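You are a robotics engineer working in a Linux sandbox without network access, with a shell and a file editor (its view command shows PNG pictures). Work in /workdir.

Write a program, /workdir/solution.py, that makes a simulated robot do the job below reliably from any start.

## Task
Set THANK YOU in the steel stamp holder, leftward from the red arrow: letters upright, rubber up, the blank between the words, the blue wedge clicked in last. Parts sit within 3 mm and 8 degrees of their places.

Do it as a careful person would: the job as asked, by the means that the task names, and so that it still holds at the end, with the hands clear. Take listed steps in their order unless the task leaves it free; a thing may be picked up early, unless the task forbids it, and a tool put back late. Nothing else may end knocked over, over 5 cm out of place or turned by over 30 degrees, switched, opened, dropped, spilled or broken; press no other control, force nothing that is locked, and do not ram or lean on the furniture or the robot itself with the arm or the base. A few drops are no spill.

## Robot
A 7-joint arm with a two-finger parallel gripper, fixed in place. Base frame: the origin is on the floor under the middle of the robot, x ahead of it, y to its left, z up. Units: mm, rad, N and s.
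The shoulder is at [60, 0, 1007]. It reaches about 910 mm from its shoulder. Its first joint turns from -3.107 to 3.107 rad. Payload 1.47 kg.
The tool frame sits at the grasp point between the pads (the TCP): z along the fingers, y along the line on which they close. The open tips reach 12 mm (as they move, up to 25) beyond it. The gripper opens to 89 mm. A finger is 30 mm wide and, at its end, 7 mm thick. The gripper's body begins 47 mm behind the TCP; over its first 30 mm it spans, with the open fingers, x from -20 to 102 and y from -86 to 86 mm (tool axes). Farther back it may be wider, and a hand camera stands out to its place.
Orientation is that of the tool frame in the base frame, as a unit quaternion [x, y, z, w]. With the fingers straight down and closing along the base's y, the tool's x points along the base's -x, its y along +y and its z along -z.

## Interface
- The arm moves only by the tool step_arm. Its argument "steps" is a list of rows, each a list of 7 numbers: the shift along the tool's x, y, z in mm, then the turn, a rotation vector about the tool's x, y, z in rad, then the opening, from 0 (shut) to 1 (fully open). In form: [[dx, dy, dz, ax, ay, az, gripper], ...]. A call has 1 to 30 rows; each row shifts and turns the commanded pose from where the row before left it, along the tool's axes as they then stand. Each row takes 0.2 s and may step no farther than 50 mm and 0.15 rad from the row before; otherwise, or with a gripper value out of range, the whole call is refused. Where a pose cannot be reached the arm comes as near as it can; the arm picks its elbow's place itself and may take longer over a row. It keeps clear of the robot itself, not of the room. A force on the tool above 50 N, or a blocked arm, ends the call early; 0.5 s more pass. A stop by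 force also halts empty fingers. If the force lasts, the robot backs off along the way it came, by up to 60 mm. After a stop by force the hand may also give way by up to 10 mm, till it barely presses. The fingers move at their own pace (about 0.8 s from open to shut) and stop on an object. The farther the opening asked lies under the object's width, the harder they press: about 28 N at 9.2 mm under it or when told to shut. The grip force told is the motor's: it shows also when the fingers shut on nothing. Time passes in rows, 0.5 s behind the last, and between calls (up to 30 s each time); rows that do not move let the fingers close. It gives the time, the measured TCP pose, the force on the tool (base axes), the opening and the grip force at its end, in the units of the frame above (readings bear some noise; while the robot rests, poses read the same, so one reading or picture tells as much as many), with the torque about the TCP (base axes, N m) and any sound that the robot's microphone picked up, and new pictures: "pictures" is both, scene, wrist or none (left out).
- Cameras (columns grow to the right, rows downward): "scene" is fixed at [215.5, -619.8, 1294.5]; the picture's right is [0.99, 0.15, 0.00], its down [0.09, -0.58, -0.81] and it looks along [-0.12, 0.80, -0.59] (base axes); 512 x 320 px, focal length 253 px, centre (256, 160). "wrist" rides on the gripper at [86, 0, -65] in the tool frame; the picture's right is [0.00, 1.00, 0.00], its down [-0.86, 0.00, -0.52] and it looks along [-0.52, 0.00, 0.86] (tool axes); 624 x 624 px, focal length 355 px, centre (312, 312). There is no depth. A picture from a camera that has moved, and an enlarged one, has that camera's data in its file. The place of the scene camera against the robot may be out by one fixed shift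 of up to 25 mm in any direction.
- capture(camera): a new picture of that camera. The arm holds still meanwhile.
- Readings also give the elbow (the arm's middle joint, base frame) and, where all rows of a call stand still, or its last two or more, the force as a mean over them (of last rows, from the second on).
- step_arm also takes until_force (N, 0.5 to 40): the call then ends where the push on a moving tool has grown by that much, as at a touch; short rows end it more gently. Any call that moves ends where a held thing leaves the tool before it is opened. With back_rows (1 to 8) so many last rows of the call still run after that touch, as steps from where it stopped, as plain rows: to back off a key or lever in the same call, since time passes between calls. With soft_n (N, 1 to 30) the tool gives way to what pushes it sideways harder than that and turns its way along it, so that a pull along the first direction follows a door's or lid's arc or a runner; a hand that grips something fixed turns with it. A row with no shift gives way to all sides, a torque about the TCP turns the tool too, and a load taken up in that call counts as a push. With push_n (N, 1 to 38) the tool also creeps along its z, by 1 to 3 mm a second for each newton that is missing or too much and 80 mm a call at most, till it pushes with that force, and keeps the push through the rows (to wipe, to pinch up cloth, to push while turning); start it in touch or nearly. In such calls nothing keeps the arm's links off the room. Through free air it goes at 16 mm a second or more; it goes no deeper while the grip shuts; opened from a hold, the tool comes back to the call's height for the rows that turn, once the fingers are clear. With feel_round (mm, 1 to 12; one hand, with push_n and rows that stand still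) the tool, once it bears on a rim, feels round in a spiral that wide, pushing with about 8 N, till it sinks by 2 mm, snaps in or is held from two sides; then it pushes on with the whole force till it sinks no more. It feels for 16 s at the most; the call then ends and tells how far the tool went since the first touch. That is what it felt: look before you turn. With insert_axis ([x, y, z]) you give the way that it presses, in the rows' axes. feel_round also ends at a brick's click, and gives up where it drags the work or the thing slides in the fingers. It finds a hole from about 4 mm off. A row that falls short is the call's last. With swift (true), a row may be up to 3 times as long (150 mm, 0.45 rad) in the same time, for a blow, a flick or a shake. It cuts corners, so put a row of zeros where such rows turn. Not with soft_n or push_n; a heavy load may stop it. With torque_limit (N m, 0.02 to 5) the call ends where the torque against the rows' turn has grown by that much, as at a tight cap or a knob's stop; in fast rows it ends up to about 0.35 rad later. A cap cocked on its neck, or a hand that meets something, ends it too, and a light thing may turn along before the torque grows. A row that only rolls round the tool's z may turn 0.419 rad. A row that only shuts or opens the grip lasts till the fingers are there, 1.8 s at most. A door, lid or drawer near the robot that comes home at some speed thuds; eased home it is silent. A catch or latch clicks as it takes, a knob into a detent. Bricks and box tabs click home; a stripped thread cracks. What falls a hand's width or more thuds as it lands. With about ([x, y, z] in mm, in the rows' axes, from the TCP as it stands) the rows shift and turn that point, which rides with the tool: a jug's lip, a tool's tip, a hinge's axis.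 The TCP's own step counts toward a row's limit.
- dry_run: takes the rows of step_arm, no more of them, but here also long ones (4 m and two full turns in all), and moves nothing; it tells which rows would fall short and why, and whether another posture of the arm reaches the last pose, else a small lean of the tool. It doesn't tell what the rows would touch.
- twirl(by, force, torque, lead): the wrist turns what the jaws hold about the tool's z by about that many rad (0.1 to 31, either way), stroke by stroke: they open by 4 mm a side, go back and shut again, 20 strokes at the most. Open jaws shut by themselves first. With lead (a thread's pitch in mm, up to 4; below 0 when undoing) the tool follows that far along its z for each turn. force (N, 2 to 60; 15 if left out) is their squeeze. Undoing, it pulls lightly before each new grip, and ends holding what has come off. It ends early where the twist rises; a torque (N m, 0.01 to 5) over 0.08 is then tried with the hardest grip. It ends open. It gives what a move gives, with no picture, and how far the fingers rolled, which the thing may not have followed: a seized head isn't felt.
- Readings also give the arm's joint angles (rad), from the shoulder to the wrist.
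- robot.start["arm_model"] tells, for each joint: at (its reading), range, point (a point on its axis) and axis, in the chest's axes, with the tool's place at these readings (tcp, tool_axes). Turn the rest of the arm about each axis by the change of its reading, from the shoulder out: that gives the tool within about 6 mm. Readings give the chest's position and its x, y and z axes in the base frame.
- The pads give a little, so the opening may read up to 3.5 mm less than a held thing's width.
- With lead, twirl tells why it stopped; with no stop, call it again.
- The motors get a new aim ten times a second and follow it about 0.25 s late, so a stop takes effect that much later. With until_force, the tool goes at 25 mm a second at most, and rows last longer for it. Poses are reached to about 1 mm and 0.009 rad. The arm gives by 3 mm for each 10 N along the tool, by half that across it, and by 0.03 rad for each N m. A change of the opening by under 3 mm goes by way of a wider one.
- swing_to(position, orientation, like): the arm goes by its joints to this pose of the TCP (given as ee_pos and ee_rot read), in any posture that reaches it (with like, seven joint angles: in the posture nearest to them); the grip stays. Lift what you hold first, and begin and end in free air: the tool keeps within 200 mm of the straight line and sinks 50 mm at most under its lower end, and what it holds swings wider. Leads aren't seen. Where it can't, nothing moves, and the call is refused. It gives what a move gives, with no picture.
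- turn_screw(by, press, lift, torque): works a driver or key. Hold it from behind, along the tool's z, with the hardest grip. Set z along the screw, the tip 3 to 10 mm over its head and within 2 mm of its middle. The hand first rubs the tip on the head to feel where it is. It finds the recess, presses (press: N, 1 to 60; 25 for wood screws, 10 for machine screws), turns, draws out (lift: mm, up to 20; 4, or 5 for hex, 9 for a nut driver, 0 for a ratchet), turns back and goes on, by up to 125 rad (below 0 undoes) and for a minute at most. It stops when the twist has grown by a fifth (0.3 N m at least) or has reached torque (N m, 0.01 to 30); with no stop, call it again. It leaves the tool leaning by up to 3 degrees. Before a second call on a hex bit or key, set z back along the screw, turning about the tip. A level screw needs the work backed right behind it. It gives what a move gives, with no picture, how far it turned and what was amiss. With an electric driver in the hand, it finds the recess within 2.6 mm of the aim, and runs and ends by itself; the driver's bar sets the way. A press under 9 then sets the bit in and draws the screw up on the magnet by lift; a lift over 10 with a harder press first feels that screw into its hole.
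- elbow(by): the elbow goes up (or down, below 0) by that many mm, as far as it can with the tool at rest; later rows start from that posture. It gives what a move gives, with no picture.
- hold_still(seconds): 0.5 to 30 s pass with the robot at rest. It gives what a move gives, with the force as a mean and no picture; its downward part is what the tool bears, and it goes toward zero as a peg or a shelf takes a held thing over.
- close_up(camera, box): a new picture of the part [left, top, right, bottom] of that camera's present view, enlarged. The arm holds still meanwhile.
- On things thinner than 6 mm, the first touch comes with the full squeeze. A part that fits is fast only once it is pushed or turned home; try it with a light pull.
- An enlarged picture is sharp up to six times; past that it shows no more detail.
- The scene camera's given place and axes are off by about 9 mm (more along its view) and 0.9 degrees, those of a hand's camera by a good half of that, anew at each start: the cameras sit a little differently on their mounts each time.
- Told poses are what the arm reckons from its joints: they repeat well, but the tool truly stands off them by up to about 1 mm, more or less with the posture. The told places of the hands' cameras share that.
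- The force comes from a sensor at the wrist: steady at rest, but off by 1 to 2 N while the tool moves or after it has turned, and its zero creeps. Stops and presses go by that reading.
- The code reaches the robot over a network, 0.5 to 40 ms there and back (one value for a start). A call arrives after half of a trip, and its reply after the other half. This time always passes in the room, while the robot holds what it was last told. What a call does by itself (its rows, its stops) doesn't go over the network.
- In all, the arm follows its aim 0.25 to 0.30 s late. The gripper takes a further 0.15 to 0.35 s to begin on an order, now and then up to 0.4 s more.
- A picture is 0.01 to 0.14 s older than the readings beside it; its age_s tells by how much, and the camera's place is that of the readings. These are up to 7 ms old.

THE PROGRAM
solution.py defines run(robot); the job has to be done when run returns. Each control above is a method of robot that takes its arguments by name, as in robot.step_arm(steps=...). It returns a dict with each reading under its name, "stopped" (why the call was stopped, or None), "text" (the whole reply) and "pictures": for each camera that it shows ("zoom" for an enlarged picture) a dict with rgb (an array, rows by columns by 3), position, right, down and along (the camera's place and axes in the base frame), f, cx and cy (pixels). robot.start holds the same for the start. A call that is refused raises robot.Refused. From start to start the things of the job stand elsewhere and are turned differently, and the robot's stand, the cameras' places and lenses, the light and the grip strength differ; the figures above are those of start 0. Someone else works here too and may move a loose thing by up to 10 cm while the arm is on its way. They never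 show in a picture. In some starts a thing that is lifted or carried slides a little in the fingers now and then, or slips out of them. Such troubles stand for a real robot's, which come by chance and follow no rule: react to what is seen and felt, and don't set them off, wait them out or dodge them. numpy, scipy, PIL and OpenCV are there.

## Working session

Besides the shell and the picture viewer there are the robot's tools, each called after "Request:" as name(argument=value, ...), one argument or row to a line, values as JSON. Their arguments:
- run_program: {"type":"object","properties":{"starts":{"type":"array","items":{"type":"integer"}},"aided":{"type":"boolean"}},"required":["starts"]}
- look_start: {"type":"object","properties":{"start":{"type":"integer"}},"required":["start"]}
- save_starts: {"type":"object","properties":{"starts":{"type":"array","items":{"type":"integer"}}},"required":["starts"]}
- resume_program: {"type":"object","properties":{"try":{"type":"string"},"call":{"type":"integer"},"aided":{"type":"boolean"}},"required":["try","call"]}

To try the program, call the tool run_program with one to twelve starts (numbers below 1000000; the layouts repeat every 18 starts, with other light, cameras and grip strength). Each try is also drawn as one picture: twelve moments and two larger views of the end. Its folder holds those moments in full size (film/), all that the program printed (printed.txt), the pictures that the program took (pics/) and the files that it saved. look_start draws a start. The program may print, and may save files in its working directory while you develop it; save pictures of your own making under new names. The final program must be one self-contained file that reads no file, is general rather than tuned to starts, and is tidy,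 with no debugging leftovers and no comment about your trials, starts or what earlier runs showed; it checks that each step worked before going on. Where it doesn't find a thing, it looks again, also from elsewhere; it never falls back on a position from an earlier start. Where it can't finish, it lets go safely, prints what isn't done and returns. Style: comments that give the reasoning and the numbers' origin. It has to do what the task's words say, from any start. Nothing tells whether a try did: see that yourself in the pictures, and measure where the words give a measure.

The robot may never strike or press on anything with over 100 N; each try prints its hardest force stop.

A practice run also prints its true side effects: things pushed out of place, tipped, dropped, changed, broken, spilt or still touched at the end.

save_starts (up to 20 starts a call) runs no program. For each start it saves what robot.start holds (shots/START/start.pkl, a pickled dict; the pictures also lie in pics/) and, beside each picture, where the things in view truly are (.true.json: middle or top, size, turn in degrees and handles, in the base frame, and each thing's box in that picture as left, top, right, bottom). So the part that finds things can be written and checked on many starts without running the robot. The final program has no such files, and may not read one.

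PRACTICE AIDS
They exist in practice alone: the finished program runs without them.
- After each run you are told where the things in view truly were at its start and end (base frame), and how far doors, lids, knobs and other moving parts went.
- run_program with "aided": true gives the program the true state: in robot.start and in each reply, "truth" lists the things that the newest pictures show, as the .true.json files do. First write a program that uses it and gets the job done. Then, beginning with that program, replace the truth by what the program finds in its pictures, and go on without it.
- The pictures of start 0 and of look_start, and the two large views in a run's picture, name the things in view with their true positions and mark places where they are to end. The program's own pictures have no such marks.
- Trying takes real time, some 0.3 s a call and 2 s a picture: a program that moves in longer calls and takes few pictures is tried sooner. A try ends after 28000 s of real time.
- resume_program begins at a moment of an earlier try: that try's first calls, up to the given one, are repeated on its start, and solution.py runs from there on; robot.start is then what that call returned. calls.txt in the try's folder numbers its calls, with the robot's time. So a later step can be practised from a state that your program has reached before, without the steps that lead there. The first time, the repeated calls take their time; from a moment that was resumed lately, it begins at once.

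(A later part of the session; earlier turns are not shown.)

```bash
cd /workdir && cat src/10_base.py src/20_view.py src/30_label.py
```

```text
"""Set THANK YOU in the steel stamp holder and lock the row with the blue wedge.

The wrist camera finds the holder by its label and is calibrated on that label.  Parts are found in
pairs of close-ups: letters by their rubber faces, the blank, the wedge and fallen blocks as boxes
of known size.  Each part is looked at again just before it is taken.  One that lies, is hemmed in
or stands too far away is first stood on a free patch of the table.  It is then lowered into the
slot, slid up to its neighbour and checked there.

Units: mm, rad, N.  Sizes of the things were measured in close-ups; the robot's are from its data
sheet where no other source is named.
"""
import copy
import itertools
import re
from contextlib import suppress
from dataclasses import dataclass, replace
from functools import cached_property, lru_cache

import cv2
import numpy as np
from scipy.optimize import least_squares
from scipy.spatial.transform import Rotation

# ---------------------------------------------------------------------------------- the things
ROW = ["T", "H", "A", "N", "K", "blank", "Y", "O", "U", "wedge"]

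# A part's axes: x along the row, y toward the letter's head, z toward the rubber.
LETTER_SIZE = np.array([18.0, 22.0, 34.0])      # 32 of wood, 1 of pink sheet, 1 of raised letter
SIZES = {"blank": np.array([18.0, 22.0, 32.0]), "wedge": np.array([14.0, 22.0, 36.0]),
         "holder": np.array([202.4, 58.0, 18.0]), "rack": np.array([250.0, 175.0, 14.0])}
ROUNDING = 1.0                                  # radius of a part's edges

# The holder's frame lies on the table under the slot's middle: x toward the red arrow, y away from
# the label.  A part with these very axes stands upright as the label is read.
HOLDER_MIDDLE = np.array([0.0, -5.0, 9.0])
SLOT_END, SLOT_FLOOR, RIM = 89.4, 6.0, 18.0     # the slot is 178.8 by 22.8
END_PLAY = 2.8                                  # what the ten parts leave of its length
LABEL_Y = -22.9                                 # the label's middle line; it is 179 by 17

POCKET_FLOOR = 8.0


def arc(x, y, rx, ry, start, end):
    angles = np.radians(np.linspace(start, end, 17))
    return [(x + rx * np.cos(a), y + ry * np.sin(a)) for a in angles]


# Letters as strokes in a unit square, for the rubber faces and for the label's words.
STROKES = {
    "A": [[(0, 0), (.5, 1), (1, 0)], [(.2, .3), (.8, .3)]],
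    "D": [[(0, 0), *arc(.4, .5, .6, .5, -90, 90), (0, 1), (0, 0)]],
    "E": [[(1, 1), (0, 1), (0, 0), (1, 0)], [(0, .5), (.8, .5)]],
    "F": [[(1, 1), (0, 1), (0, 0)], [(0, .5), (.8, .5)]],
    "G": [[*arc(.53, .5, .53, .5, 40, 325), (1, .45), (.6, .45)]],
    "H": [[(0, 0), (0, 1)], [(1, 0), (1, 1)], [(0, .5), (1, .5)]],
    "I": [[(.5, 0), (.5, 1)]],
    "K": [[(0, 0), (0, 1)], [(.95, 1), (0, .39)], [(.35, .6), (1, 0)]],
    "L": [[(0, 1), (0, 0), (1, 0)]],
    "N": [[(0, 0), (0, 1), (1, 0), (1, 1)]],
    "O": [arc(.5, .5, .52, .5, 0, 180), arc(.5, .5, .52, .5, 180, 360)],
    "R": [[(0, 0), (0, 1), *arc(.6, .73, .35, .27, 90, -90), (0, .46)], [(.55, .46), (1, 0)]],
    "S": [arc(.5, .76, .46, .24, 20, 270) + arc(.5, .26, .5, .26, 90, -160)],
    "T": [[(0, 1), (1, 1)], [(.5, 1), (.5, 0)]],
    "U": [[(0, 1), *arc(.5, .3, .5, .3, 180, 360), (1, 1)]],
    "W": [[(0, 1), (.23, 0), (.5, 1), (.77, 0), (1, 1)]],
    "Y": [[(0, 1), (.5, .45), (1, 1)], [(.5, .45), (.5, 0)]],
}
STAMPS = "THANKYOUEFL"                          # the kit's letters; E, F and L are to be left alone

# ---------------------------------------------------------------------------------- the robot
SHOULDER = np.array([60.0, 0.0, 1007.0])
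FULL_OPENING = 89.0
TIP = 25.2              # fingertips beyond the TCP at openings up to 45 (felt on the table)
EYE = np.array([86.0, 0.0, -65.0])              # the wrist camera in the tool frame, and its axes
EYE_AXES = np.array([[0.0, -0.856, -0.517], [1.0, 0.0, 0.0], [0.0, -0.517, 0.856]])
PICTURE = 624           # the wrist picture's side, px
UP = np.array([0.0, 0.0, 1.0])


class GiveUp(Exception):
    """The job cannot be finished."""


class Setback(Exception):
    """A step failed; the job goes on from a fresh look."""


# ---------------------------------------------------------------------------------- geometry
def wrap(angle):
    return (angle + np.pi) % (2 * np.pi) - np.pi


def norm(v):
    return np.linalg.norm(v, axis=-1)


def turn(vector):
    return Rotation.from_rotvec(vector).as_matrix()


def turn_vector(matrix):
    return Rotation.from_matrix(matrix).as_rotvec()


def spin(angle):
    """Turn(s) about the vertical."""
    return turn(np.multiply.outer(angle, UP))


def bearing(v):
    return np.arctan2(v[..., 1], v[..., 0])


def level(angle):
    return np.array([np.cos(angle), np.sin(angle), 0.0])


def grid(*axes):
    """All combinations of the axes' values, one to a row."""
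    return np.stack(np.meshgrid(*axes, indexing="ij"), -1).reshape(-1, len(axes)).astype(float)


def sheet(xs, ys, z=0.0):
    """A level sheet of points, laid out as a picture with a row for each y."""
    x, y = np.meshgrid(xs, ys)
    return np.stack([x, y, np.full(x.shape, z)], -1)


@dataclass(frozen=True, eq=False)
class Pose:
    """A place and axes (as columns); or a stack of them."""
    p: np.ndarray
    R: np.ndarray

    def __matmul__(self, other):
        return Pose(self.p + (self.R @ other.p[..., None])[..., 0], self.R @ other.R)

    def __getitem__(self, index):
        return Pose(self.p[index], self.R[index])

    def __call__(self, points):
        """Points of this frame in the outer frame; a stack gives one set for each pose."""
        origin = self.p if self.p.ndim == 1 else self.p[:, None]
        return np.asarray(points, float) @ np.swapaxes(self.R, -1, -2) + origin

    @property
    def inverse(self):
        back = np.swapaxes(self.R, -1, -2)
        return Pose(-(back @ self.p[..., None])[..., 0], back)

    def shifted(self, by):
        return Pose(self.p + by, self.R)


def flat_pose(x):
    """Pose(s) from x, y, z and a turn about the vertical."""
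    x = np.asarray(x, float)
    return Pose(x[..., :3], spin(x[..., 3]))


def hand_axes(heading, pitch=0.0):
    """Fingers down, the camera's side toward the heading; a pitch above 0 raises that side."""
    return spin(heading) @ np.diag([1.0, -1.0, -1.0]) @ turn(np.multiply.outer(pitch, [0, 1, 0]))


def heading_of(axes):
    return bearing(axes[..., 1]) + np.pi / 2


def twist_of(tool):
    """How far the camera's side is turned from facing away from the robot."""
    return wrap(heading_of(tool.R) - bearing(tool.p - SHOULDER))


def lean_of(tool):
    return np.arccos(np.clip(-tool.R[..., 2, 2], -1, 1))


def in_reach(tool):
    """Whether the arm gets there with something to spare.

    By the arm's model the wrist lies 247 behind the TCP and 76 off the tool's axis, and at most 649
    from the shoulder.  The last joint ends where the camera's side faces the robot.
    """
    flange = tool.p - 247 * tool.R[..., 2] - SHOULDER
    along = (flange * tool.R[..., 2]).sum(-1)
    wrist = np.hypot(along, np.sqrt(norm(flange) ** 2 - along ** 2) - 76)
    return (wrist < 634) & (norm(flange[..., :2]) > 235) & (abs(twist_of(tool)) < 2.5)


def hand_boxes(opening, stroke=0.0):
    """The hand as boxes in the tool frame (middles, half sizes), from its outline in pictures.

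    The boxes take in the room that each finger sweeps as it shuts by the stroke.
    """
    w = opening / 2
    tip = np.interp(opening, [0, 35, 45, 62, 89], [TIP, TIP, 24.1, 21.3, 12.6])
    # (half width, outer y, rear z, front z) of a finger's plate, back, knuckle and outer link
    finger = [(16, w + 7.5, tip - 40, tip), (9, w + 14.5, tip - 45, tip - 14),
              (16, w + 17, -50, tip - 34), (8, w + 32, -70, tip - 44), (8, w + 54, -80, tip - 58)]
    spans = [[(-x, x), sorted((side * (w - stroke), side * y)), (rear, front)]
             for x, y, rear, front in finger for side in (1, -1)]
    spans += [[(-30, 30), (-53, 53), (-100, -45)],      # body
              [(-40, 40), (-50, 50), (-290, -100)],     # wrist
              [(-60, -30), (-20, 20), (-130, -76)],     # box on the hand's back
              [(72, 112), (-25, 25), (-110, -62)]]      # camera
    spans = np.array(spans, float)
    return spans.mean(2), (spans[..., 1] - spans[..., 0]) / 2


CORNERS = grid([-1, 1], [-1, 1], [-1, 1])


def climb(score, start, spread, rounds=14, crowd=120):
    """Maximise a score that rates many guesses at once (cross-entropy method)."""
    rng = np.random.default_rng(0)
    best = mean = np.array(start, float)
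    spread = np.array(spread, float)
    shape = np.eye(len(mean))
    for _ in range(rounds):
        steps = rng.multivariate_normal(np.zeros(len(mean)), shape, crowd)
        guesses = np.vstack([mean + steps * spread, mean, best])
        values = score(guesses)
        best, top = guesses[values.argmax()], values.max()
        elite = steps[np.argsort(-values[:crowd])[:crowd // 8]]
        mean = mean + elite.mean(0) * spread
        shape = 0.25 * shape + 0.75 * elite.T @ elite / len(elite)
    return best, top


def correlation(samples, pattern):
    a = samples - samples.mean(-1, keepdims=True)
    b = pattern - pattern.mean(-1, keepdims=True)
    return (a / (norm(a)[..., None] + 1e-6)) @ (b / norm(b)[..., None]).T


def blur(image, sigma):
    return cv2.GaussianBlur(image, (0, 0), sigma)


# ---------------------------------------------------------------------------------- pictures
class View:
    """A wrist picture.  `mount` is where the camera truly sits, seen from its told place."""

    def __init__(self, picture, tool, opening, mount, white=None):
        self.rgb = np.asarray(picture["rgb"], np.float32)
        self.f = float(picture["f"])
        self.middle = np.array([picture["cx"], picture["cy"]]) - 0.5
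        axes = np.column_stack([picture[k] for k in ("right", "down", "along")])
        self.told = Pose(np.array(picture["position"], float), turn(turn_vector(axes)))
        self.eye = self.told @ mount
        self.tool, self.opening, self.white = tool, opening, white

    def pixels(self, points, eye=None):
        eye = self.eye if eye is None else eye
        local = (points - eye.p) @ eye.R
        return self.f * local[..., :2] / np.maximum(local[..., 2:], 1.0) + self.middle

    def point(self, pixels, z):
        """Where the pixels' rays meet the level z."""
        flat = (np.asarray(pixels, float) - self.middle) / self.f
        rays = np.concatenate([flat, np.ones_like(flat[..., :1])], -1) @ self.eye.R.T
        return self.eye.p + rays * ((z - self.eye.p[2]) / np.minimum(rays[..., 2], -1e-3))[..., None]

    def scale(self, point):
        """Pixels to a mm there."""
        return self.f / max((point - self.eye.p) @ self.eye.R[:, 2], 1.0)

    def sample(self, image, points):
        return lookup(image, self.pixels(points))

    def outline(self, points):
        """Mask of the points' convex hull."""
        mask = np.zeros(self.rgb.shape[:2], np.uint8)
        pixels = np.clip(self.pixels(points), -2e4, 2e4)
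        cv2.fillConvexPoly(mask, cv2.convexHull(np.round(pixels).astype(np.int32)), 1)
        return mask > 0

    @cached_property
    def open(self):
        """1 where the hand (grown by 1 mm) does not hide the room."""
        middles, halves = hand_boxes(self.opening)
        hidden = [self.outline(self.tool(m + CORNERS * (h + 1))) for m, h in zip(middles[:11], halves)]
        return 1 - np.any(hidden, 0).astype(np.float32)

    @cached_property
    def tint(self):
        """Log of red to green and of green to blue: free of exposure and shade, 0 on the table."""
        light = np.log(blur(self.rgb, 1.2) / self.white + 4).astype(np.float32)
        tint = light[..., :2] - light[..., 1:]
        table = (norm(tint) < 0.08) & (self.rgb[..., 1] > 70)   # the lamps' mix changes along it
        return tint - np.median(tint[table], 0) if table.mean() > 0.05 else tint

    @cached_property
    def colours(self):
        """How surely, 0 to 1, each pixel shows a material.

        Measured tints: wood (0.13, 0.28), rack (0.25, 0.28), rubber (0.22 to 0.33, 0.1), red arrow
        (1, 0.15), wedge (-0.5, -0.6) or a quarter of that where its gloss mirrors the table.
        """
        a, b = self.tint[..., 0], self.tint[..., 1]
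        yellowish, reddish = ramp(b - 1.5 * a, -0.03, 0.03), ramp(a - 1.4 * b, -0.03, 0.03)
        return {"plain": ramp(norm(self.tint), 0.13, 0.08),
                "wood": ramp(b, 0.11, 0.19) * ramp(b, 0.54, 0.44) * yellowish,
                "rack": ramp(a, 0.13, 0.2) * (1 - yellowish) * (1 - reddish),
                "rubber": ramp(a, 0.08, 0.16) * ramp(a, 0.7, 0.55) * reddish,
                "blue": ramp(a + b, -0.12, -0.26) * ramp(0.4 * a - b, -0.03, 0.03)}

    @cached_property
    def smooth(self):
        """True away from lines and edges; grain and soft shadows stay under the limit."""
        light = np.log(self.rgb.mean(-1) + 6)
        return abs(blur(light, 1.0) - blur(light, 2.5)) < 0.035


def ramp(x, zero, one):
    return np.clip((x - zero) / (one - zero), 0, 1)


def lookup(image, pixels):
    """The picture's values at any array of pixels; 0 outside it."""
    flat = pixels.reshape(-1, 2).astype(np.float32)
    padded = np.pad(flat, ((0, -len(flat) % 1024), (0, 0)))      # remap takes sides under 32767
    values = cv2.remap(image, padded.reshape(-1, 1024, 2), None, cv2.INTER_LINEAR)
    return values.reshape(-1, *image.shape[2:])[:len(flat)].reshape(pixels.shape[:-1] + image.shape[2:])


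def stroke_distance(points, letter, corner, size):
    """How far points lie from the strokes of a letter drawn in the given box."""
    nearest = np.full(points.shape[:-1], np.inf)
    for stroke in STROKES[letter]:
        stroke = np.array(stroke) * size + corner
        for a, b in zip(stroke, stroke[1:]):
            share = np.clip((points - a) @ (b - a) / ((b - a) @ (b - a) + 1e-9), 0, 1)
            nearest = np.minimum(nearest, norm(points - a - share[..., None] * (b - a)))
    return nearest


# ---------------------------------------------------------------------------------- the holder
LABEL_SCALE = 6         # px to a mm in the label's pattern, which spans 180 by 15 mm
LABEL_POINTS = sheet(np.arange(-540, 541) / LABEL_SCALE, LABEL_Y + np.arange(-45, 46) / LABEL_SCALE, RIM)
# Stretches of the label with marks that fix a place both along it and across it.
LABEL_PATCHES = [(-88.5, -75), (-75, -60), (-39, -22), (8, 21), (20, 35), (33, 50), (47, 61), (58, 72), (72, 88)]


@lru_cache(None)
def label_ink():
    """The label's print, 0 to 1, at LABEL_POINTS."""
    points = LABEL_POINTS[..., :2] - [0, LABEL_Y]
    x, y = points[..., 0], points[..., 1]
    # Depth inside the red arrow, the black arrow's head and its shaft.
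    depths = [np.minimum(y + 6.05, 0.43 * (7.3 - y) - 0.9 * abs(x - 79.5)),
              np.minimum(-27.65 - x, 0.53 * (x + 35.85) - 0.85 * abs(y - 0.05)),
              np.minimum(1 - abs(y - 0.05), 23.05 - abs(x + 7))]
    lefts = [-87.35, -80.85, -76.65, -72.05, -66.85, 22.45, 26.65, 28.55, 33.35, 37.75,
             44.25, 48.55, 52.75, 56.85, 61.55, 66.15]
    widths = [6.0, 3.6, 4.0, 4.3, 3.6, 3.6, 1.1, 4.4, 4.2, 4.1, 3.6, 3.8, 4.1, 4.1, 3.9, 4.4]
    for letter, left, width in zip("WEDGEFIRSTLETTER", lefts, widths):
        foot, height = (-2.15, 4.5) if left < 0 else (-2.35, 4.75)
        depths.append(0.47 - stroke_distance(points, letter, (left + 0.45, foot + 0.4),
                                             (width - 0.9, height - 0.8)))
    return np.clip(np.max(depths, 0) * LABEL_SCALE + 0.5, 0, 1).astype(np.float32)


def find_label(view, table_heights):
    """The holder's rough pose from one picture, or None: the label is tried around every red spot."""
    soft = blur(view.rgb, 1.5) + 12
    red = blur(np.log(soft[..., 0] / soft[..., 1:].max(-1)), 1.5)
    count, spots, stats, middles = cv2.connectedComponentsWithStats((red > np.median(red) + 0.4).astype(np.uint8))
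    arrows = sorted((i for i in range(1, count) if stats[i, 4] > 5), key=lambda i: -red[spots == i].max())
    arrow = np.array([79.5, LABEL_Y - 1.6, RIM])
    dark = -np.log(view.rgb[..., 1] + 12)
    dark[view.open == 0] = np.percentile(dark, 40)      # a black finger must not count as print
    best, best_match = None, 0.72       # the label itself matches by over 0.85, clutter by under 0.6
    for pixel in middles[arrows[:12]]:
        scale = view.scale(view.point(pixel, np.median(table_heights) + RIM))
        image = blur(dark, max(1.2 * scale, 0.5))
        ink = blur(label_ink(), 1.4 * LABEL_SCALE)

        def holders(x):
            axes = spin(x[..., 3])
            return Pose(view.point(x[..., :2], x[..., 2] + RIM) - axes @ arrow, axes)

        def match(x, rows=slice(9, None, 12), columns=slice(12, -12, 9)):
            points = holders(x)(LABEL_POINTS[rows, columns].reshape(-1, 3))
            return correlation(view.sample(image, points), ink[rows, columns].ravel())

        guesses = grid([pixel[0]], [pixel[1]], table_heights, np.radians(np.arange(0, 360, 1.0)))
        guess = guesses[match(guesses, slice(12, None, 33), slice(18, -12, 30)).argmax()]
        guess, value = climb(match, guess, [scale, scale, 6, 0.012])
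        if value > best_match:
            best, best_match = holders(guess), value
        if best_match > 0.85:
            break
    return best


def label_marks(view, holder):
    """Pairs (point of the holder, its pixel) for the label's patches found within 4 mm."""
    pad = 4 * LABEL_SCALE
    xs = np.arange(-540 - pad, 541 + pad) / LABEL_SCALE
    points = holder(sheet(xs, LABEL_Y + np.arange(-45 - pad, 46 + pad) / LABEL_SCALE, RIM))
    image, seen = -view.sample(view.rgb[..., 1], points), view.sample(view.open, points)
    ink = blur(label_ink(), 1.3)
    marks = []
    for left, right in LABEL_PATCHES:
        a, b = (round((x + 90) * LABEL_SCALE) for x in (left, right))
        if seen[pad:-pad, a + pad:b + pad].min() < 0.99:
            continue
        match = cv2.matchTemplate(image[:, a:b + 2 * pad], ink[:, a:b], cv2.TM_CCOEFF_NORMED)
        _, top, _, (i, j) = cv2.minMaxLoc(match)
        if top > 0.7 and 0 < i < 2 * pad and 0 < j < 2 * pad:
            shift = np.array([i + vertex(match[j, i - 1:i + 2]) - pad, j + vertex(match[j - 1:j + 2, i]) - pad, 0])
            mark = np.array([(left + right) / 2, LABEL_Y, RIM])
            marks.append((mark, view.pixels(holder(mark + shift / LABEL_SCALE))))
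    return marks


def vertex(three):
    """Where the parabola through three values peaks, counted from the middle one."""
    return 0.5 * (three[0] - three[2]) / (three[0] - 2 * three[1] + three[2] - 1e-9)


def mark_errors(view, marks, holder, eye):
    """How far, in mm on the label, the marks lie from where a camera there would see them."""
    points, pixels = (np.array(column) for column in zip(*marks))
    return ((view.pixels(holder(points), eye) - pixels) / view.scale(holder.p)).ravel()


def calibrate(sightings, holder):
    """The camera's mount, the holder's pose and the error left, from (view, marks) of many sides.

    Marks are good to 0.06 mm; the tool stands some 0.3 mm off each told pose in a way of its own;
    the mount is off by some 8 mm and 0.01 rad.
    """
    def mount_of(x):
        return Pose(x[4:7], turn(x[7:10]))

    def errors(x):
        return np.concatenate([mark_errors(view, marks, flat_pose(x[:4]), view.told.shifted(slack) @ mount_of(x))
                               for (view, marks), slack in zip(sightings, x[10:].reshape(-1, 3))])

    start = np.r_[holder.p, bearing(holder.R[:, 0]), np.zeros(6 + 3 * len(sightings))]
    x = least_squares(lambda x: np.r_[errors(x) / 0.06, x[4:7] / 8, x[7:10] / 0.01, x[10:] / 0.3],
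                      start, x_scale="jac").x
    return mount_of(x), flat_pose(x[:4]), max(errors(x).std(), x[10:].std())


def refit_holder(view, holder):
    """The holder's place and turn on the table from one calibrated picture, or None."""
    marks = label_marks(view, holder)
    if len(marks) < 3 or np.ptp([mark[0] for mark, _ in marks]) < 35:
        return None

    def pose(x):
        return flat_pose([x[0], x[1], holder.p[2], x[2]])

    fit = least_squares(lambda x: mark_errors(view, marks, pose(x), view.eye),
                        [*holder.p[:2], bearing(holder.R[:, 0])], x_scale="jac")
    return pose(fit.x) if abs(fit.fun).max() < 0.8 else None
```

```bash
cd /workdir && cat src/40_parts.py src/45_table.py
```

```text
# ---------------------------------------------------------------------------------- the parts
@dataclass(frozen=True, eq=False)
class Thing:
    """A box on the table.  A wooden part that does not show its letter is named "block"."""
    name: str
    pose: Pose

    @property
    def size(self):
        return SIZES.get(self.name, LETTER_SIZE)

    def corners(self, grown=0.0):
        return self.pose(CORNERS * (self.size / 2 + grown))

    def gap(self, points):
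        """How far the points lie outside the box, seen from above; below 0 inside it."""
        flat = np.array(points, float)
        flat[..., 2] = self.pose.p[2]
        beyond = abs(self.pose.inverse(flat)) - self.size / 2
        return np.delete(beyond, abs(self.pose.R[2]).argmax(), -1).max(-1)

    def twins(self):
        """Its poses that look the same."""
        signs = [(1, 1, 1)]
        if self.name in ("H", "N", "O", "block", "blank", "wedge"):
            signs += [(-1, -1, 1)]
        if self.name in ("blank", "wedge"):
            signs += [(1, -1, -1), (-1, 1, -1)]
        return [Pose(self.pose.p, self.pose.R * sign) for sign in signs]


FACE_POINTS = grid(np.linspace(-7.5, 7.5, 16), np.linspace(-9.5, 9.5, 20), [16.5])
RESTS = [np.eye(3), turn([0, np.pi / 2, 0]), turn([np.pi / 2, 0, 0])]      # standing, and lying two ways


@lru_cache(None)
def rubber_patterns():
    """Each stamp's brightness at FACE_POINTS: dark strokes, 2.8 wide, mirrored in 10.4 by 14.4."""
    return np.array([np.tanh(stroke_distance(FACE_POINTS[:, :2], letter, (5.2, -7.2), (-10.4, 14.4)) - 1.4)
                     for letter in STAMPS])


def face_judge(view, letter=None):
    """A function that rates poses by how well the rubber face matches this letter, or each one."""
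    image = np.log(blur(view.rgb[..., 0], 2.0) + 12)
    patterns = rubber_patterns()[STAMPS.index(letter)] if letter else rubber_patterns()
    return lambda poses: correlation(view.sample(image, poses(FACE_POINTS)), patterns)


NORMALS = np.vstack([np.eye(3), -np.eye(3)])
SIDE_POINTS = np.array([n + np.roll(grid([0], *[np.linspace(-0.8, 0.8, 5)] * 2), i, 1)
                        for i, n in enumerate(NORMALS)])
EDGE_SIDES = np.array([(i, j) for i, j in itertools.combinations(range(6), 2) if j != i + 3])
EDGE_POINTS = np.array([a + b + np.outer(np.linspace(-0.85, 0.85, 8), np.cross(a, b))
                        for a, b in NORMALS[EDGE_SIDES]])


def unhidden(view, others, near=None):
    """1 where neither the hand nor a top of these parts shows, nor a side in front of `near`."""
    seen = view.open.copy()
    for other, normal in itertools.product(others, NORMALS):
        side, outward = other.corners(0.3)[CORNERS @ normal > 0], other.pose.R @ normal
        hides = outward[2] > 0.7 or near is not None and outward @ (near - side[0]) < 0
        if hides and outward @ (view.eye.p - side[0]) > 0:
            seen[view.outline(side)] = 0
    return seen


class BoxJudge:
    """Rates poses of a part by the colour that it covers and by the edges along its outline."""

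    def __init__(self, view, name, near, seen, cover=-np.inf):
        """A letter counts as its wood and its rubber face.  What lies below `cover` is out of sight."""
        self.view, self.seen, self.cover, self.scale = view, seen, cover, view.scale(near)
        self.half = SIZES["wedge" if name == "wedge" else "blank"] / 2
        self.middle = self.half - SIZES.get(name, LETTER_SIZE) / 2
        self.face = face_judge(view, name) if name in list(STAMPS) else lambda poses: 0
        own = view.colours["blue" if name == "wedge" else "wood"]
        self.coloured = own if name == "wedge" else own + view.colours["rubber"]
        self.vote = blur((own + self.coloured - 1) * seen, 1.2 * self.scale)
        shade = np.log(blur(view.rgb[..., 1], 0.35 * self.scale) + 6)
        self.look = np.dstack([shade, 3 * blur(view.tint, 0.35 * self.scale)])

    def rays(self, poses, points):
        """From these points of the box to the camera, in the box's axes."""
        return poses.inverse(self.view.eye.p[None]) - self.middle - points * self.half

    def facing(self, poses):
        """For each side, the cosine of the angle at which the camera sees it."""
        rays = self.rays(poses, NORMALS)
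        return np.maximum((rays * NORMALS).sum(-1) / norm(rays), 0)

    def area(self, poses, image):
        """The image summed over what the box covers, in square mm."""
        points = poses(self.middle + (SIDE_POINTS * self.half).reshape(-1, 3))
        sides = self.facing(poses) * np.tile(4 * self.half.prod() / self.half, 2)
        weights = np.repeat(sides / 25, 25, 1) * (points[..., 2] > self.cover)
        return (weights * self.view.sample(image, points)).sum(1)

    def edges(self, poses):
        """The share of the edges in view along which the picture has a step."""
        normals = NORMALS[EDGE_SIDES]
        # A rounded edge is seen where the ray grazes it.
        slopes = abs((self.rays(poses, normals.sum(1))[:, :, None] * normals).sum(-1, keepdims=True))
        outward = (slopes * normals[:, ::-1]).sum(2, keepdims=True)
        points = self.middle + EDGE_POINTS * (self.half - ROUNDING) + ROUNDING * outward / norm(outward)[..., None]
        points = poses(points.reshape(len(points), -1, 3)).reshape(points.shape)
        pixels = self.view.pixels(points)
        along = pixels[:, :, -1] - pixels[:, :, 0]
        across = (along[..., ::-1] * [1, -1] * (0.5 * self.scale / (norm(along) + 1e-6))[..., None])[:, :, None]
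        seen = lookup(self.seen, pixels) * (points[..., 2] > self.cover)
        steps = (lookup(self.look, pixels + across) - lookup(self.look, pixels - across)) * seen[..., None]
        step = norm(steps.sum(2)) / (seen.sum(2) + 0.5)
        weights = norm(along) * seen.mean(2) * (self.facing(poses)[:, EDGE_SIDES].max(-1) > 0)
        return (weights * step / (step + 0.12)).sum(1) / (weights.sum(1) + 1e-6)

    def lines(self, poses):
        return self.edges(poses) + 0.5 * self.face(poses)

    def colour(self, poses):
        return self.area(poses, self.vote) / 600

    def __call__(self, poses):
        return self.colour(poses) + self.lines(poses)

    def fill(self, pose):
        """The share of its area that has its colours; out of sight it gets the benefit of the doubt."""
        good, whole = (self.area(pose[None], image)[0] for image in (self.coloured * self.seen, self.seen))
        return (good + 20) / (whole + 20)

    def agrees(self, pose):
        """True boxes fill over 0.87 of their area and show 0.45 of their edges; flat scraps do not."""
        return self.area(pose[None], self.seen)[0] > 150 and self.fill(pose) > 0.8 and self.edges(pose[None])[0] > 0.4


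def settle(judge, pose, shifts, turns, axes=np.eye(3)):
    """The best pose near this one, and its rating; it may shift along and turn about the axes."""
    spread = np.r_[shifts, turns]
    free = np.diag(spread)[spread > 0]

    def poses(guesses):
        x = guesses @ free
        return Pose(pose.p + x[..., :3] @ axes.T, turn(x[..., 3:] @ axes.T) @ pose.R)

    # The slight pull toward the start only decides where the picture does not.
    best, rating = climb(lambda guesses: judge(poses(guesses)) - 0.001 * norm(guesses) ** 2,
                         np.zeros(len(free)), np.ones(len(free)), rounds=3 * len(free), crowd=28 * len(free))
    return poses(best), rating


def settle_pair(judges, pose, reach):
    """Settle in each of two pictures.  They agree to about 1 mm; at a wrong level by 3 or more."""
    (a, first), (b, second) = (settle(judge, pose, [reach, reach, 0], [0, 0, reach / 10]) for judge in judges)
    twist = turn_vector(b.R @ a.R.T)
    discord = norm(a.p - b.p) ** 2 + norm(10 * twist) ** 2
    return Pose((a.p + b.p) / 2, turn(twist / 2) @ a.R), (first + second) / 2 - 0.006 * discord


def flat_guesses(centre, axes, offsets, yaws):
    x = grid(offsets, offsets, [0], yaws)
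    return Pose(centre + x[:, :3], spin(x[:, 3]) @ axes)


def read_letter(views, spot, supports, others):
    """A new letter that stands within 9 mm of the spot on one of these levels, or None."""
    found = []
    for floor, _ in supports:
        guesses = flat_guesses(np.r_[spot[:2], floor + LETTER_SIZE[2] / 2], np.eye(3),
                               np.linspace(-9, 9, 15), np.radians(np.arange(0, 360, 10)))
        for other in others:
            guesses = guesses[other.gap(guesses.p) > 1]
        ratings = np.mean([face_judge(view)(guesses) for view in views], 0)
        found += [(ratings[:, i].max(), letter, guesses[ratings[:, i].argmax()]) for i, letter in enumerate(STAMPS)]
    fits = [(*settle_pair([face_judge(view, letter) for view in views], guess, 1.2), letter)
            for _, letter, guess in sorted(found, key=lambda f: -f[0])[:3]]
    pose, rating, letter = max(fits, key=lambda fit: fit[1])
    DEBUG("letter", spot, [(f[2], round(f[1], 3)) for f in fits])
    return Thing(letter, pose) if rating > 0.8 else None       # a true letter rates 0.86 to 0.99


def intrusion(poses, size, others, floor):
    """How deep a box in each pose would reach into another part or under the floor."""
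    depths = [floor - poses.p[:, 2] + abs(poses.R[:, 2]) @ size / 2]
    for other in others:
        a, b = other.pose.inverse @ poses, poses.inverse @ other.pose
        depths.append(np.hstack([(other.size + abs(a.R) @ size) / 2 - abs(a.p),
                                 (size + abs(b.R) @ other.size) / 2 - abs(b.p)]).min(1))
    return np.max(depths, 0)


def fit_box(views, spot, supports, name, others):
    """The wooden ("blank") or blue ("wedge") box within 9 mm of the spot, or None."""
    size, fits = SIZES[name], []
    seen = [unhidden(view, others, spot) for view in views]

    def solid(*judges):
        return lambda poses: (np.mean([judge(poses) for judge in judges], 0)
                              - 0.1 * np.maximum(intrusion(poses, size, others, min(supports)[0]) - 0.7, 0))

    for floor, cover in supports:
        judges = [BoxJudge(view, name, spot, mask, cover) for view, mask in zip(views, seen)]
        rough = solid(*(judge.colour for judge in judges))
        for rest in RESTS:
            guesses = flat_guesses(np.r_[spot[:2], floor + abs(rest[2]) @ size / 2], rest,
                                   np.arange(-9, 9.1, 2.25), np.radians(np.arange(0, 180, 10)))
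            guess = guesses[rough(guesses).argmax()]
            # A standing box is nearly square from above, so the quarter turn is tried as well.
            for quarter in (0, np.pi / 2) if rest is RESTS[0] else (0,):
                fit = settle_pair([solid(judge) for judge in judges], Pose(guess.p, spin(quarter) @ guess.R), 1.6)
                fits.append((*fit, judges))
    fits.sort(key=lambda fit: -fit[1])
    pose, rating, judges = fits[0]

    # A fallen box may lean on something; that is believed only if it fits clearly better.
    leaning, lean_rating = max((settle(solid(*judges), fit[0], [2.5, 2.5, 4], [0.2] * 3) for fit in fits[:3]),
                               key=lambda fit: fit[1])
    DEBUG(name, spot, [round(f[1], 2) for f in fits], round(lean_rating, 2), leaning.R[2], leaning.p - pose.p, [np.r_[j.fill(q), j.edges(q[None])] for q in (pose, leaning) for j in judges])
    if lean_rating > rating + 0.12 and (abs(leaning.R[2]).max() < 0.99 or leaning.p[2] > pose.p[2] + 5):
        pose = leaning
    return Thing(name, pose) if all(judge.agrees(pose) for judge in judges) else None


def sort_out_wood(views, box, others):
    """Tell the standing blank from a block that is down; the block's z is turned to its rubber."""
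    pose = box.pose
    if abs(pose.R[2, 2]) < 0.8:
        def rubber_at(end):
            strip = pose(grid(np.linspace(-8, 8, 9), np.linspace(-10, 10, 11), [end * 16.5, end * 17.5]))
            strip = strip[strip[:, 2] > strip[:, 2].max() - 5]
            return sum(view.sample(view.tint[..., 0] - 0.45 * view.tint[..., 1], strip)
                       @ view.sample(unhidden(view, others, pose.p), strip) for view in views)

        DEBUG("ends", rubber_at(1), rubber_at(-1))
        return Thing("block", pose if rubber_at(1) > rubber_at(-1) else Pose(pose.p, pose.R * [1, -1, -1]))
    upward = Pose(pose.p, pose.R * ([1, 1, 1] if pose.R[2, 2] > 0 else [1, -1, -1]))
    if max(view.sample(view.colours["wood"], upward(FACE_POINTS)).mean() for view in views) < 0.6:
        return Thing("block", upward)
    # On its head a letter block differs from the blank by the black print on its sides.
    for view, side in itertools.product(views, (1, -1)):
        points = upward(grid(np.linspace(-7, 7, 29), [11 * side], np.linspace(-6, 7, 14)))
        ray = view.eye.p - points[0]
        seen = view.sample(unhidden(view, others, pose.p), points).min() > 0.9
        if seen and side * upward.R[:, 1] @ ray > 0.15 * norm(ray):
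            shade = view.sample(blur(view.rgb[..., 0], 1.0), points).reshape(29, 14)
            darkness = np.percentile(shade / np.minimum(shade[:2].mean(0), shade[-2:].mean(0)), 10)
            DEBUG("print", darkness)
            if darkness < 0.7:
                return Thing("block", Pose(upward.p, upward.R * [1, -1, -1]))
    return Thing("blank", upward)


def refit_held(view, part):
    """The held part's pose, as it may have slid or tipped along the pads; None if it is not seen."""
    judge = BoxJudge(view, part.name, part.pose.p, np.ones_like(view.open))
    axes = view.tool.R

    def likely(poses):
        # One picture tells depth and pitch only to 2 mm and 3 degrees, so the known pose is favoured.
        change = norm(((poses.p - part.pose.p) @ axes)[:, ::2]) ** 2 + 450 * ((poses.R - part.pose.R) ** 2).sum((1, 2))
        return judge.lines(poses) - 0.03 * np.log1p(change)

    # Colour finds it from afar, but reads too small in the fingers' shade; lines have the last word.
    starts = [settle(judge, part.pose, [reach, 0.4, reach], [0, reach / 20, 0], axes)[0] for reach in (1, 3, 6)]
    fits = [settle(likely, start, [1, 0.3, 1], [0, 0.03, 0], axes) for start in [part.pose, *starts]]
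    pose, _ = max(fits, key=lambda fit: fit[1] + judge.fill(fit[0]))
    DEBUG("fits", [(round(f[1], 2), round(judge.fill(f[0]), 2)) for f in fits])
    return pose if judge.fill(pose) > 0.6 else None


def peaks(values, points, least):
    """The points of a sheet where the values, taken over about a part's width, peak; best first."""
    step = norm(points[0, 1] - points[0, 0])
    soft = blur(values.astype(np.float32), 4.5 / step)
    tops = (soft >= cv2.dilate(soft, disc(7 / step))) & (soft > least)
    return points[tops][np.argsort(-soft[tops])]


def disc(radius):
    return cv2.getStructuringElement(cv2.MORPH_ELLIPSE, (2 * round(radius) + 1,) * 2)


def find_parts(views, centre, radius, table):
    """All parts within the radius of the centre, from a pair of close-ups."""
    span = np.arange(-radius - 15, radius + 15.1)
    ground = sheet(centre[0] + span, centre[1] + span, centre[2])
    supports, tried = table.supports, []
    parts = [part for part in table.parts if norm((part.pose.p - centre)[:2]) > radius]

    def spots(colour, heights, least, reach):
        """Places, not yet explained, where both pictures show the colour at one of these heights."""
        images = [view.colours[colour] * unhidden(view, parts) for view in views]
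        solid = [np.min([view.sample(image, ground + z * UP) for view, image in zip(views, images)], 0)
                 for z in heights]
        near = [p for p in peaks(np.max(solid, 0), ground, least) if norm(p - centre) < reach]
        for p in near[:8]:
            if all(part.gap(p) > 2 for part in parts) and all(norm(p - q) > 3 for c, q in tried if c == colour):
                tried.append((colour, p))
                yield p

    # Letters side by side make one spot, so the search is repeated with those found masked out.
    known = -1
    while known < len(parts):
        known = len(parts)
        for spot in spots("rubber", (34, 41, 48), 0.45, radius + 9):
            parts += filter(None, [read_letter(views, spot, supports(spot), parts)])
    for spot in spots("blue", (12, 25, 38), 0.55, radius):
        parts += filter(None, [fit_box(views, spot, supports(spot), "wedge", parts)])
    for spot in spots("wood", (12, 25, 38), 0.6, radius):
        box = fit_box(views, spot, supports(spot), "blank", parts)
        if box:
            parts.append(sort_out_wood(views, box, parts))
    return [part for part in parts if norm((part.pose.p - centre)[:2]) < radius]


# ---------------------------------------------------------------------------------- the table
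class Table:
    """What is known of the table: a map made from wide pictures, and the things found on it."""
    STEP = 2.0

    def __init__(self, holder):
        self.holder, self.z = holder, holder.p[2]
        self.rack, self.room, self.parts = None, None, []
        span = np.arange(-720, 721, self.STEP)
        self.ground = sheet(holder.p[0] + span, holder.p[1] + span, self.z)

    def chart(self, views):
        """Map the rack and the bare room, forget parts that are gone, and list spots worth a look."""
        def agreed(images, height):
            """The least that the images show at this height, where they look down by 40 degrees or more."""
            points, layers = self.ground + height * UP, []
            for view, image in zip(views, images):
                values = view.sample(np.dstack([image, view.open]).astype(np.float32), points)
                steep = norm(points - view.eye.p) < 1.55 * (view.eye.p[2] - self.z)
                layers.append(np.where(steep & (values[..., 1] > 0.99), values[..., 0], np.nan))
            return np.nan_to_num(np.fmin.reduce(layers))

        self.rack = self.find_rack(agreed([view.colours["rack"] for view in views], SIZES["rack"][2]))
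        bare = agreed([view.colours["plain"] * view.smooth for view in views], 0) > 0.5
        self.room = self.STEP * cv2.distanceTransform(bare.astype(np.uint8), cv2.DIST_L2, 5)
        images = [self.small_things(view) for view in views]
        solid = np.max([agreed(images, height) for height in (12, 26, 40)], 0)
        strength = blur(solid.astype(np.float32), 4.5 / self.STEP)
        self.parts = [part for part in self.parts if self.read(strength, part.pose.p) > 0.35]
        spots = [p for p in peaks(solid, self.ground, 0.35)
                 if 220 < norm((p - SHOULDER)[:2]) < 900 and all(part.gap(p) > 4 for part in self.parts)]
        # The likeliest spots lie near the holder or the rack, with these or bare table around them.
        away = np.min([fixture.gap(self.ground) for fixture in self.fixtures], 0).astype(np.float32)
        tidy = blur((bare | (away < 5)).astype(np.float32), 35 / self.STEP)
        promise = np.minimum(strength, 0.7) + np.minimum(tidy, 0.6) - np.maximum(away, 120) / 400
        return sorted(spots, key=lambda p: -self.read(promise, p))

    def read(self, layer, points):
        return lookup(layer, (points - self.ground[0, 0])[..., :2] / self.STEP)

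    def small_things(self, view):
        """Where the picture has a part's colour; the floor and cardboard have it too, but are wider."""
        off_rack = ~view.outline(self.rack.corners(3)) if self.rack else True
        coloured = (view.colours["plain"] * view.open < 0.5) & off_rack
        scale = view.f / (view.eye.p[2] - self.z)
        wide = cv2.dilate(cv2.erode(cv2.medianBlur(coloured.astype(np.uint8), 7), disc(35 * scale)), disc(39 * scale))
        # From afar a letter's wood and rubber blend into the rack's colour.
        colour = sum(view.colours[name] for name in ("wood", "rubber", "blue")) + view.colours["rack"] * off_rack
        return colour * (1 - wide * view.open)

    def find_rack(self, brown):
        half = SIZES["rack"] / 2
        vote = blur(brown.astype(np.float32), 1.5)
        inside = grid(np.linspace(-0.9, 0.9, 12), np.linspace(-0.9, 0.9, 9), [0]) * half
        border = np.vstack([grid(np.linspace(-1, 1, 30), [-1, 1], [0]), grid([-1, 1], np.linspace(-1, 1, 20), [0])])

        def share(x, points):
            return self.read(vote, flat_pose(np.insert(x, 2, self.z, -1))(points)).mean(-1)

        def score(x):
            return 2 * share(x, inside) + share(x, border * (half - 3)) - share(x, border * (half + 3))

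        middle = self.ground.reshape(-1, 3)[blur(vote, 50 / self.STEP).argmax()]
        guesses = grid(*(m + np.arange(-32, 33, 8) for m in middle[:2]), np.radians(np.arange(0, 180, 4)))
        x, rating = climb(score, guesses[score(guesses).argmax()], [5, 5, 0.04])
        DEBUG("rack", x, rating)
        return Thing("rack", flat_pose(np.insert(x, 2, self.z + half[2]))) if rating > 1.3 else None

    @property
    def fixtures(self):
        holder = Thing("holder", Pose(self.holder(HOLDER_MIDDLE), self.holder.R))
        return [holder, self.rack] if self.rack else [holder]

    def follow_holder(self, pose):
        """Note the holder's new pose; what stands in it has gone along."""
        change, box = pose @ self.holder.inverse, self.fixtures[0]
        self.parts = [replace(part, pose=change @ part.pose) if box.gap(part.pose.p) < 0 else part
                      for part in self.parts]
        self.holder = pose

    def obstacles(self, part=None):
        return self.fixtures + [other for other in self.parts if other is not part]

    def supports(self, point):
        """The levels (of a part's foot, of what hides the foot) that are possible at this place."""
        levels, gaps = [], [fixture.gap(point) for fixture in self.fixtures]
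        for fixture, gap, floor in zip(self.fixtures, gaps, (SLOT_FLOOR, POCKET_FLOOR)):
            if gap < 0:
                levels += [(floor, fixture.size[2]), (fixture.size[2], 0)]
        if min(gaps) > -5:
            levels.append((0, -5))
        return [(self.z + floor, self.z + cover) for floor, cover in levels]

    def free_patches(self, things):
        """Up to three bare places for a part, clear of these things, where the arm turns most freely."""
        points, room = self.ground[::10, ::10].reshape(-1, 3), self.room[::10, ::10].ravel()
        room = np.min([room, *(thing.gap(points) for thing in things)], 0)
        out = norm((points - SHOULDER)[:, :2])
        merit = np.minimum(room, 100) - 0.3 * abs(out - 500) - 0.1 * norm(points - self.holder.p)
        merit[(room < 35) | (out < 330) | (out > 670)] = -np.inf
        patches = []
        while len(patches) < 3 and merit.max() > -np.inf:
            patches.append(points[merit.argmax()])
            merit[norm(points - patches[-1]) < 70] = -np.inf
        return patches

    def place(self, name):
        """A part at its place: the row is packed against the arrow's end, the wedge against the other."""
        size = SIZES.get(name, LETTER_SIZE)
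        x = size[0] / 2 - SLOT_END if name == "wedge" else SLOT_END - size[0] * (ROW.index(name) + 0.5)
        return Thing(name, Pose(self.holder([x, 0, SLOT_FLOOR + size[2] / 2]), self.holder.R))

    def part(self, name):
        """The part of that name; of several, the nearest to its place."""
        place = self.place(name).pose.p if name in ROW else self.holder.p
        return min((part for part in self.parts if part.name == name),
                   key=lambda part: norm(part.pose.p - place), default=None)

    def offset(self, name):
        """Where the part was last seen, from its place and in the holder's axes."""
        return self.place(name).pose.inverse(self.part(name).pose.p)

    def is_set(self, name):
        """Whether it is within the task's 3 mm and 8 degrees; the U must also leave the wedge room."""
        if name not in ROW or not self.part(name):
            return False
        if name == "U" and not self.is_set("wedge") and END_PLAY + self.offset(name)[0] < 1:
            return False
        return norm(self.offset(name)) < 3 and any(
            norm(turn_vector(self.holder.R.T @ pose.R)) < np.radians(8) for pose in self.part(name).twins())
```

```bash
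cd /workdir && cat src/50_plan.py src/60_arm.py
```

```text
# ---------------------------------------------------------------------------------- planning
MARGIN = 1.5            # room to keep beyond the hand's boxes, which are 1 mm too large themselves


@dataclass(frozen=True, eq=False)
class Transfer:
    """One move of a part: the tool's pose as it takes the part, and where the part is to end."""
    part: Thing
    tool: Pose
    width: float
    opening: float
    goal: Pose
    final: bool


def clearance(tools, width, opening, things, table_z):
    """For each tool pose, the least room between the hand and anything else (separating axes)."""
    middles, halves = hand_boxes(opening, stroke=(opening - width) / 2 + 1)
    down = tools.R[:, 2]
    room = tools.p[:, 2] + (down @ middles.T - abs(down) @ halves.T).min(1) - table_z
    for thing in things:
        near = np.flatnonzero((room > 0) & (thing.gap(tools.p) < 160))
        box = tools[near].inverse @ thing.pose
        own = np.swapaxes(box.R, 1, 2)
        axes = np.concatenate([np.broadcast_to(np.eye(3), own.shape), own, *(np.cross(a, own) for a in np.eye(3))], 1)
        axes = axes / (norm(axes)[..., None] + 1e-6)
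        gaps = (abs(axes @ box.p[..., None] - axes @ middles.T) - abs(axes) @ halves.T
                - (abs(axes @ box.R) @ thing.size / 2)[..., None])
        room[near] = np.minimum(room[near], gaps.max(1).min(1))
    return room


def grasps(part, table):
    """All free ways to take the part, as (axis gripped, opening, tool poses, their merits)."""
    found, foot = [], part.corners()[:, 2].min()
    for axis in np.flatnonzero(abs(part.pose.R[2]) < 0.6):
        closing = part.pose.R[:, axis]
        # At this offset the part stands 3 mm proud of the 30 mm pads, to meet its neighbour first.
        offset = 18 - part.size[0] / 2
        side, pitch, shift, height = grid([-1, 1], np.radians([-35, -28, -14, 0, 14, 28, 40, 50, 56, 62]),
                                          offset * np.array([-1.4, -1, -0.5, 0, 0.5, 1, 1.4]),
                                          [2.5, 6, 11, 17, 20.5]).T
        heading = bearing(closing) + side * np.pi / 2
        roll = turn(np.arcsin(closing[2]) * level(bearing(closing) - np.pi / 2))
        axes = roll @ hand_axes(heading, pitch)
        rise = foot + height + 16 * abs(np.sin(pitch)) - part.pose.p[2]
        tips = part.pose.p + spin(heading)[..., 0] * shift[:, None] + np.outer(rise, roll[:, 2])
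        tools = Pose(tips - TIP * axes[..., 2], axes)

        face = np.roll(grid([0], *[np.linspace(-0.46, 0.46, 12)] * 2), axis, 1) * part.size
        on_pad = (tools.inverse @ part.pose)(face)
        hold = ((abs(on_pad[..., 0]) < 15) & (on_pad[..., 2] < TIP)).mean(1) * part.size.prod() / part.size[axis]
        usable = (hold > 105) & in_reach(tools)
        tools, merit = tools[usable], (np.minimum(hold, 240) / 60 - 3 * abs(pitch))[usable]
        for play in (12, 6):
            room = clearance(tools, part.size[axis], part.size[axis] + play, table.obstacles(part), table.z)
            free = room > MARGIN
            if free.any():
                found.append((axis, part.size[axis] + play, tools[free],
                              (merit + 0.4 * np.minimum(room, play / 2))[free]))
    return found


def transfers(part, ways, goals, table, final=False):
    """For each goal that some grasp serves, the best such move; best first."""
    things, rated = table.obstacles(part), []
    if final:
        things = row_obstacles(part.name, table, part)
    for goal in goals:
        options = []
        for axis, opening, tools, merit in ways:
            ends = goal @ part.pose.inverse @ tools
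            # Only a grip across the slot centres the part as finely as the slot's play asks.
            fit = in_reach(ends) & (abs(ends.R[:, 2, 1]) < 0.05)
            fit &= (lean_of(ends) < 0.3) & (axis == 1) if final else lean_of(ends) < 1.1
            fit[fit] = clearance(ends[fit], part.size[axis], part.size[axis] + 10, things, table.z) > MARGIN
            if fit.any():
                worth = np.where(fit, merit - 0.3 * abs(twist_of(ends)) - 3 * lean_of(ends) ** 2, -np.inf)
                options.append((worth.max(), Transfer(part, tools[worth.argmax()], part.size[axis], opening, goal, final)))
        rated += sorted(options, key=lambda option: -option[0])[:1]
    return [move for _, move in sorted(rated, key=lambda option: -option[0])]


def row_obstacles(name, table, part=None):
    """What the hand must miss at this part's place; the parts before it will be pushed up tight."""
    before = ROW[:ROW.index(name)]
    return [thing for thing in table.obstacles(part) if thing.name not in before] + [table.place(n) for n in before]


def uprightness(part, pose=None):
    """1 for standing, 0 for lying, -1 for upside down."""
    up = (pose or part.pose).R[2, 2]
    return round(abs(up) if part.name in ("blank", "wedge") else up)


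def resting_poses(part, patch):
    rests = [np.eye(3)] + [turn(np.pi / 2 * normal) for normal in NORMALS if not normal[2]] + [turn([np.pi, 0, 0])]
    return [Pose(patch + abs(rest[2]) @ part.size / 2 * UP, spin(yaw) @ rest)
            for rest in rests for yaw in np.radians(np.arange(0, 360, 30))]


def advance(part, table):
    """Moves that get the part into its place or, if it is down, nearer to standing."""
    ways = grasps(part, table)
    if uprightness(part) == 1:
        if part.name in ROW:
            yield from transfers(part, ways, table.place(part.name).twins(), table, final=True)
        return
    for patch in table.free_patches(table.obstacles(part)):
        goals = [pose for pose in resting_poses(part, patch) if uprightness(part, pose) > uprightness(part)]
        yield from transfers(part, ways, goals, table)


def clear_away(part, table):
    """Moves that set the part down on a free patch, no less upright than it is."""
    ways = grasps(part, table)
    for patch in table.free_patches(table.obstacles()):
        goals = [pose for pose in resting_poses(part, patch) if uprightness(part, pose) >= uprightness(part)]
        yield from transfers(part, ways, goals, table)


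def next_transfers(part, table):
    """Moves to try in turn: what is in the slot too soon, out of it; the part ahead; the part to a
    patch from which it goes ahead; a neighbour out of the way."""
    without = copy.copy(table)
    without.parts = [other for other in table.parts if other is not part]
    done = list(itertools.takewhile(table.is_set, ROW))
    for other in sorted(without.parts, key=lambda other: table.holder.inverse(other.pose.p)[0]):
        if other.name not in done and table.fixtures[0].gap(other.pose.p) < 0:
            yield from clear_away(other, table)
    yield from advance(part, table)
    for move in clear_away(part, table):
        if any(advance(replace(part, pose=move.goal), without)):
            yield move
    for other in sorted(without.parts, key=lambda other: (table.is_set(other.name), norm(other.pose.p - part.pose.p))):
        if other.name in ROW + ["block"] and norm(other.pose.p - part.pose.p) < 70:
            yield from clear_away(other, table)


# ---------------------------------------------------------------------------------- the arm
class Arm:
    """Moves, the grip and pictures.

    Rows count from the commanded pose, which is never told and which the tool misses by a scatter
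    of about 0.5 mm.  So `aim` follows the rows sent and is drawn part of the way to each reading.
    """

    def __init__(self, robot):
        self.robot = robot
        self.mount = Pose(np.zeros(3), np.eye(3))
        self.white = None
        self.grip = 1.0
        self.latched = False        # the wedge snaps as its catch takes, and pops as it comes out
        self.note(robot.start)
        self.aim = self.tool
        self.first_view = self.view(robot.start["pictures"]["wrist"])

    def note(self, reply):
        self.reply = reply
        self.tool = Pose(np.array(reply["ee_pos"], float), Rotation.from_quat(reply["ee_rot"]).as_matrix())
        self.opening = float(reply["grip_width"])
        for sound in re.findall("snap|click|pop", " ".join(re.findall("heard.*", reply["text"]))):
            self.latched = sound != "pop"

    def path(self, start, goal, stride, turn_stride=0.125):
        """Poses along the straight line, turning the way round that the last joint allows."""
        twist = -self.reply["joint angles"][6] if start is self.aim else 0.0
        near = bearing(start.p - SHOULDER)
        far = near + wrap(bearing(goal.p - SHOULDER) - near)
        swing = far + wrap(heading_of(goal.R) - far) - near - twist - wrap(heading_of(start.R) - near - twist)
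        lean = turn_vector((spin(swing) @ start.R).T @ goal.R)
        count = int(np.ceil(max(norm(goal.p - start.p) / stride, np.hypot(swing, norm(lean)) / turn_stride, 1)))
        # Long moves begin and end with half a row, to spare what is held a jolt.
        shares = np.r_[np.arange(0.5, count), count] if count > 2 and stride > 6 else np.arange(count) + 1
        return [Pose(start.p + s * (goal.p - start.p), spin(s * swing) @ start.R @ turn(s * lean))
                for s in shares / count]

    def rows(self, poses):
        steps = [a.inverse @ b for a, b in zip([self.aim, *poses], poses)]
        return [[*step.p.tolist(), *turn_vector(step.R).tolist(), self.grip] for step in steps]

    def follow(self, poses, **options):
        """Go through the poses, a row for each; returns why that was stopped, or None."""
        for first in range(0, len(poses), 30):
            batch = poses[first:first + 30]
            self.note(self.robot.step_arm(steps=self.rows(batch), pictures="none", **options))
            start, goal = self.aim, batch[-1]
            miss = turn_vector(goal.R.T @ self.tool.R)
            axes = goal.R @ turn(0.25 * miss) if norm(miss) < 0.02 else self.tool.R
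            if self.reply["stopped"] or "out of reach" in self.reply["text"]:
                self.aim = Pose(self.tool.p, axes)
                return self.reply["stopped"] or "out of reach"
            # An error in the aim's axes adds to that of its place with the length of the move.
            trust = 0.4 if norm(goal.p - start.p) < 100 and norm(self.tool.p - goal.p) < 2 else 0.8
            self.aim = Pose(goal.p + trust * (self.tool.p - goal.p), axes)
        return None

    def move(self, goal, stride=40.0):
        """Go straight there through free air."""
        trouble = self.follow(self.path(self.aim, goal, stride))
        if trouble or norm(self.tool.p - goal.p) > 6:
            raise Setback(f"a move fell short ({trouble})")

    def feel(self, goal, force, stride=1.5):
        """Go toward the goal until the push has grown by this force; tells whether it was stopped."""
        return self.follow(self.path(self.aim, goal, stride), until_force=force) is not None

    def fly(self, goal):
        """Go there by the joints, high above the table.

        Straight moves let the elbow drift out sideways; this also brings it back up, with the arm
        in one upright plane.
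        """
        toward = float(bearing(goal.p - SHOULDER))
        like = [toward, 0.2, 0.0, 1.9, 0.0, 0.9, float(wrap(toward - heading_of(goal.R)))]
        try:
            self.note(self.robot.swing_to(position=goal.p.tolist(), like=like,
                                          orientation=Rotation.from_matrix(goal.R).as_quat().tolist()))
        except self.robot.Refused as refusal:
            if not self.can_pass([goal]):
                raise Setback("the arm finds no way") from refusal
            return self.move(goal)
        if self.reply["stopped"] or norm(self.tool.p - goal.p) > 6:
            self.aim = self.tool
            raise Setback(f"a swing fell short ({self.reply['stopped']})")
        self.aim = goal

    def set_opening(self, opening):
        self.grip = float(np.clip(opening / FULL_OPENING, 0, 1))
        self.follow([self.aim] * 2)

    def can_pass(self, goals):
        """Ask the robot whether straight moves get it through these poses."""
        poses = []
        for start, goal in zip([self.aim, *goals], goals):
            poses += self.path(start, goal, 400.0, 0.8)
        return "fall short" not in self.robot.dry_run(steps=self.rows(poses))["text"]

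    def view(self, picture):
        return View(picture, self.tool, self.opening, self.mount, self.white)

    def picture(self):
        return self.view(self.robot.capture(camera="wrist")["pictures"]["wrist"])

    def close_up(self, points):
        """An enlarged picture that takes in these points, as far as the camera's view does."""
        pixels = self.first_view.pixels(points, self.tool @ Pose(EYE, EYE_AXES) @ self.mount)
        pixels = np.clip(pixels, 0, PICTURE)
        side = int(np.clip(np.ptp(pixels, axis=0).max(), PICTURE / 6, PICTURE - 2))
        left, top = (int(x) for x in np.clip((pixels.min(0) + pixels.max(0) - side) / 2, 0, PICTURE - side))
        reply = self.robot.close_up(camera="wrist", box=[left, top, left + side, top + side])
        return self.view(reply["pictures"]["zoom"])


def aimed(eye, heading, pitch):
    """The tool's pose(s) with the camera at this place."""
    axes = hand_axes(heading, pitch)
    return Pose(eye - axes @ EYE, axes)
```

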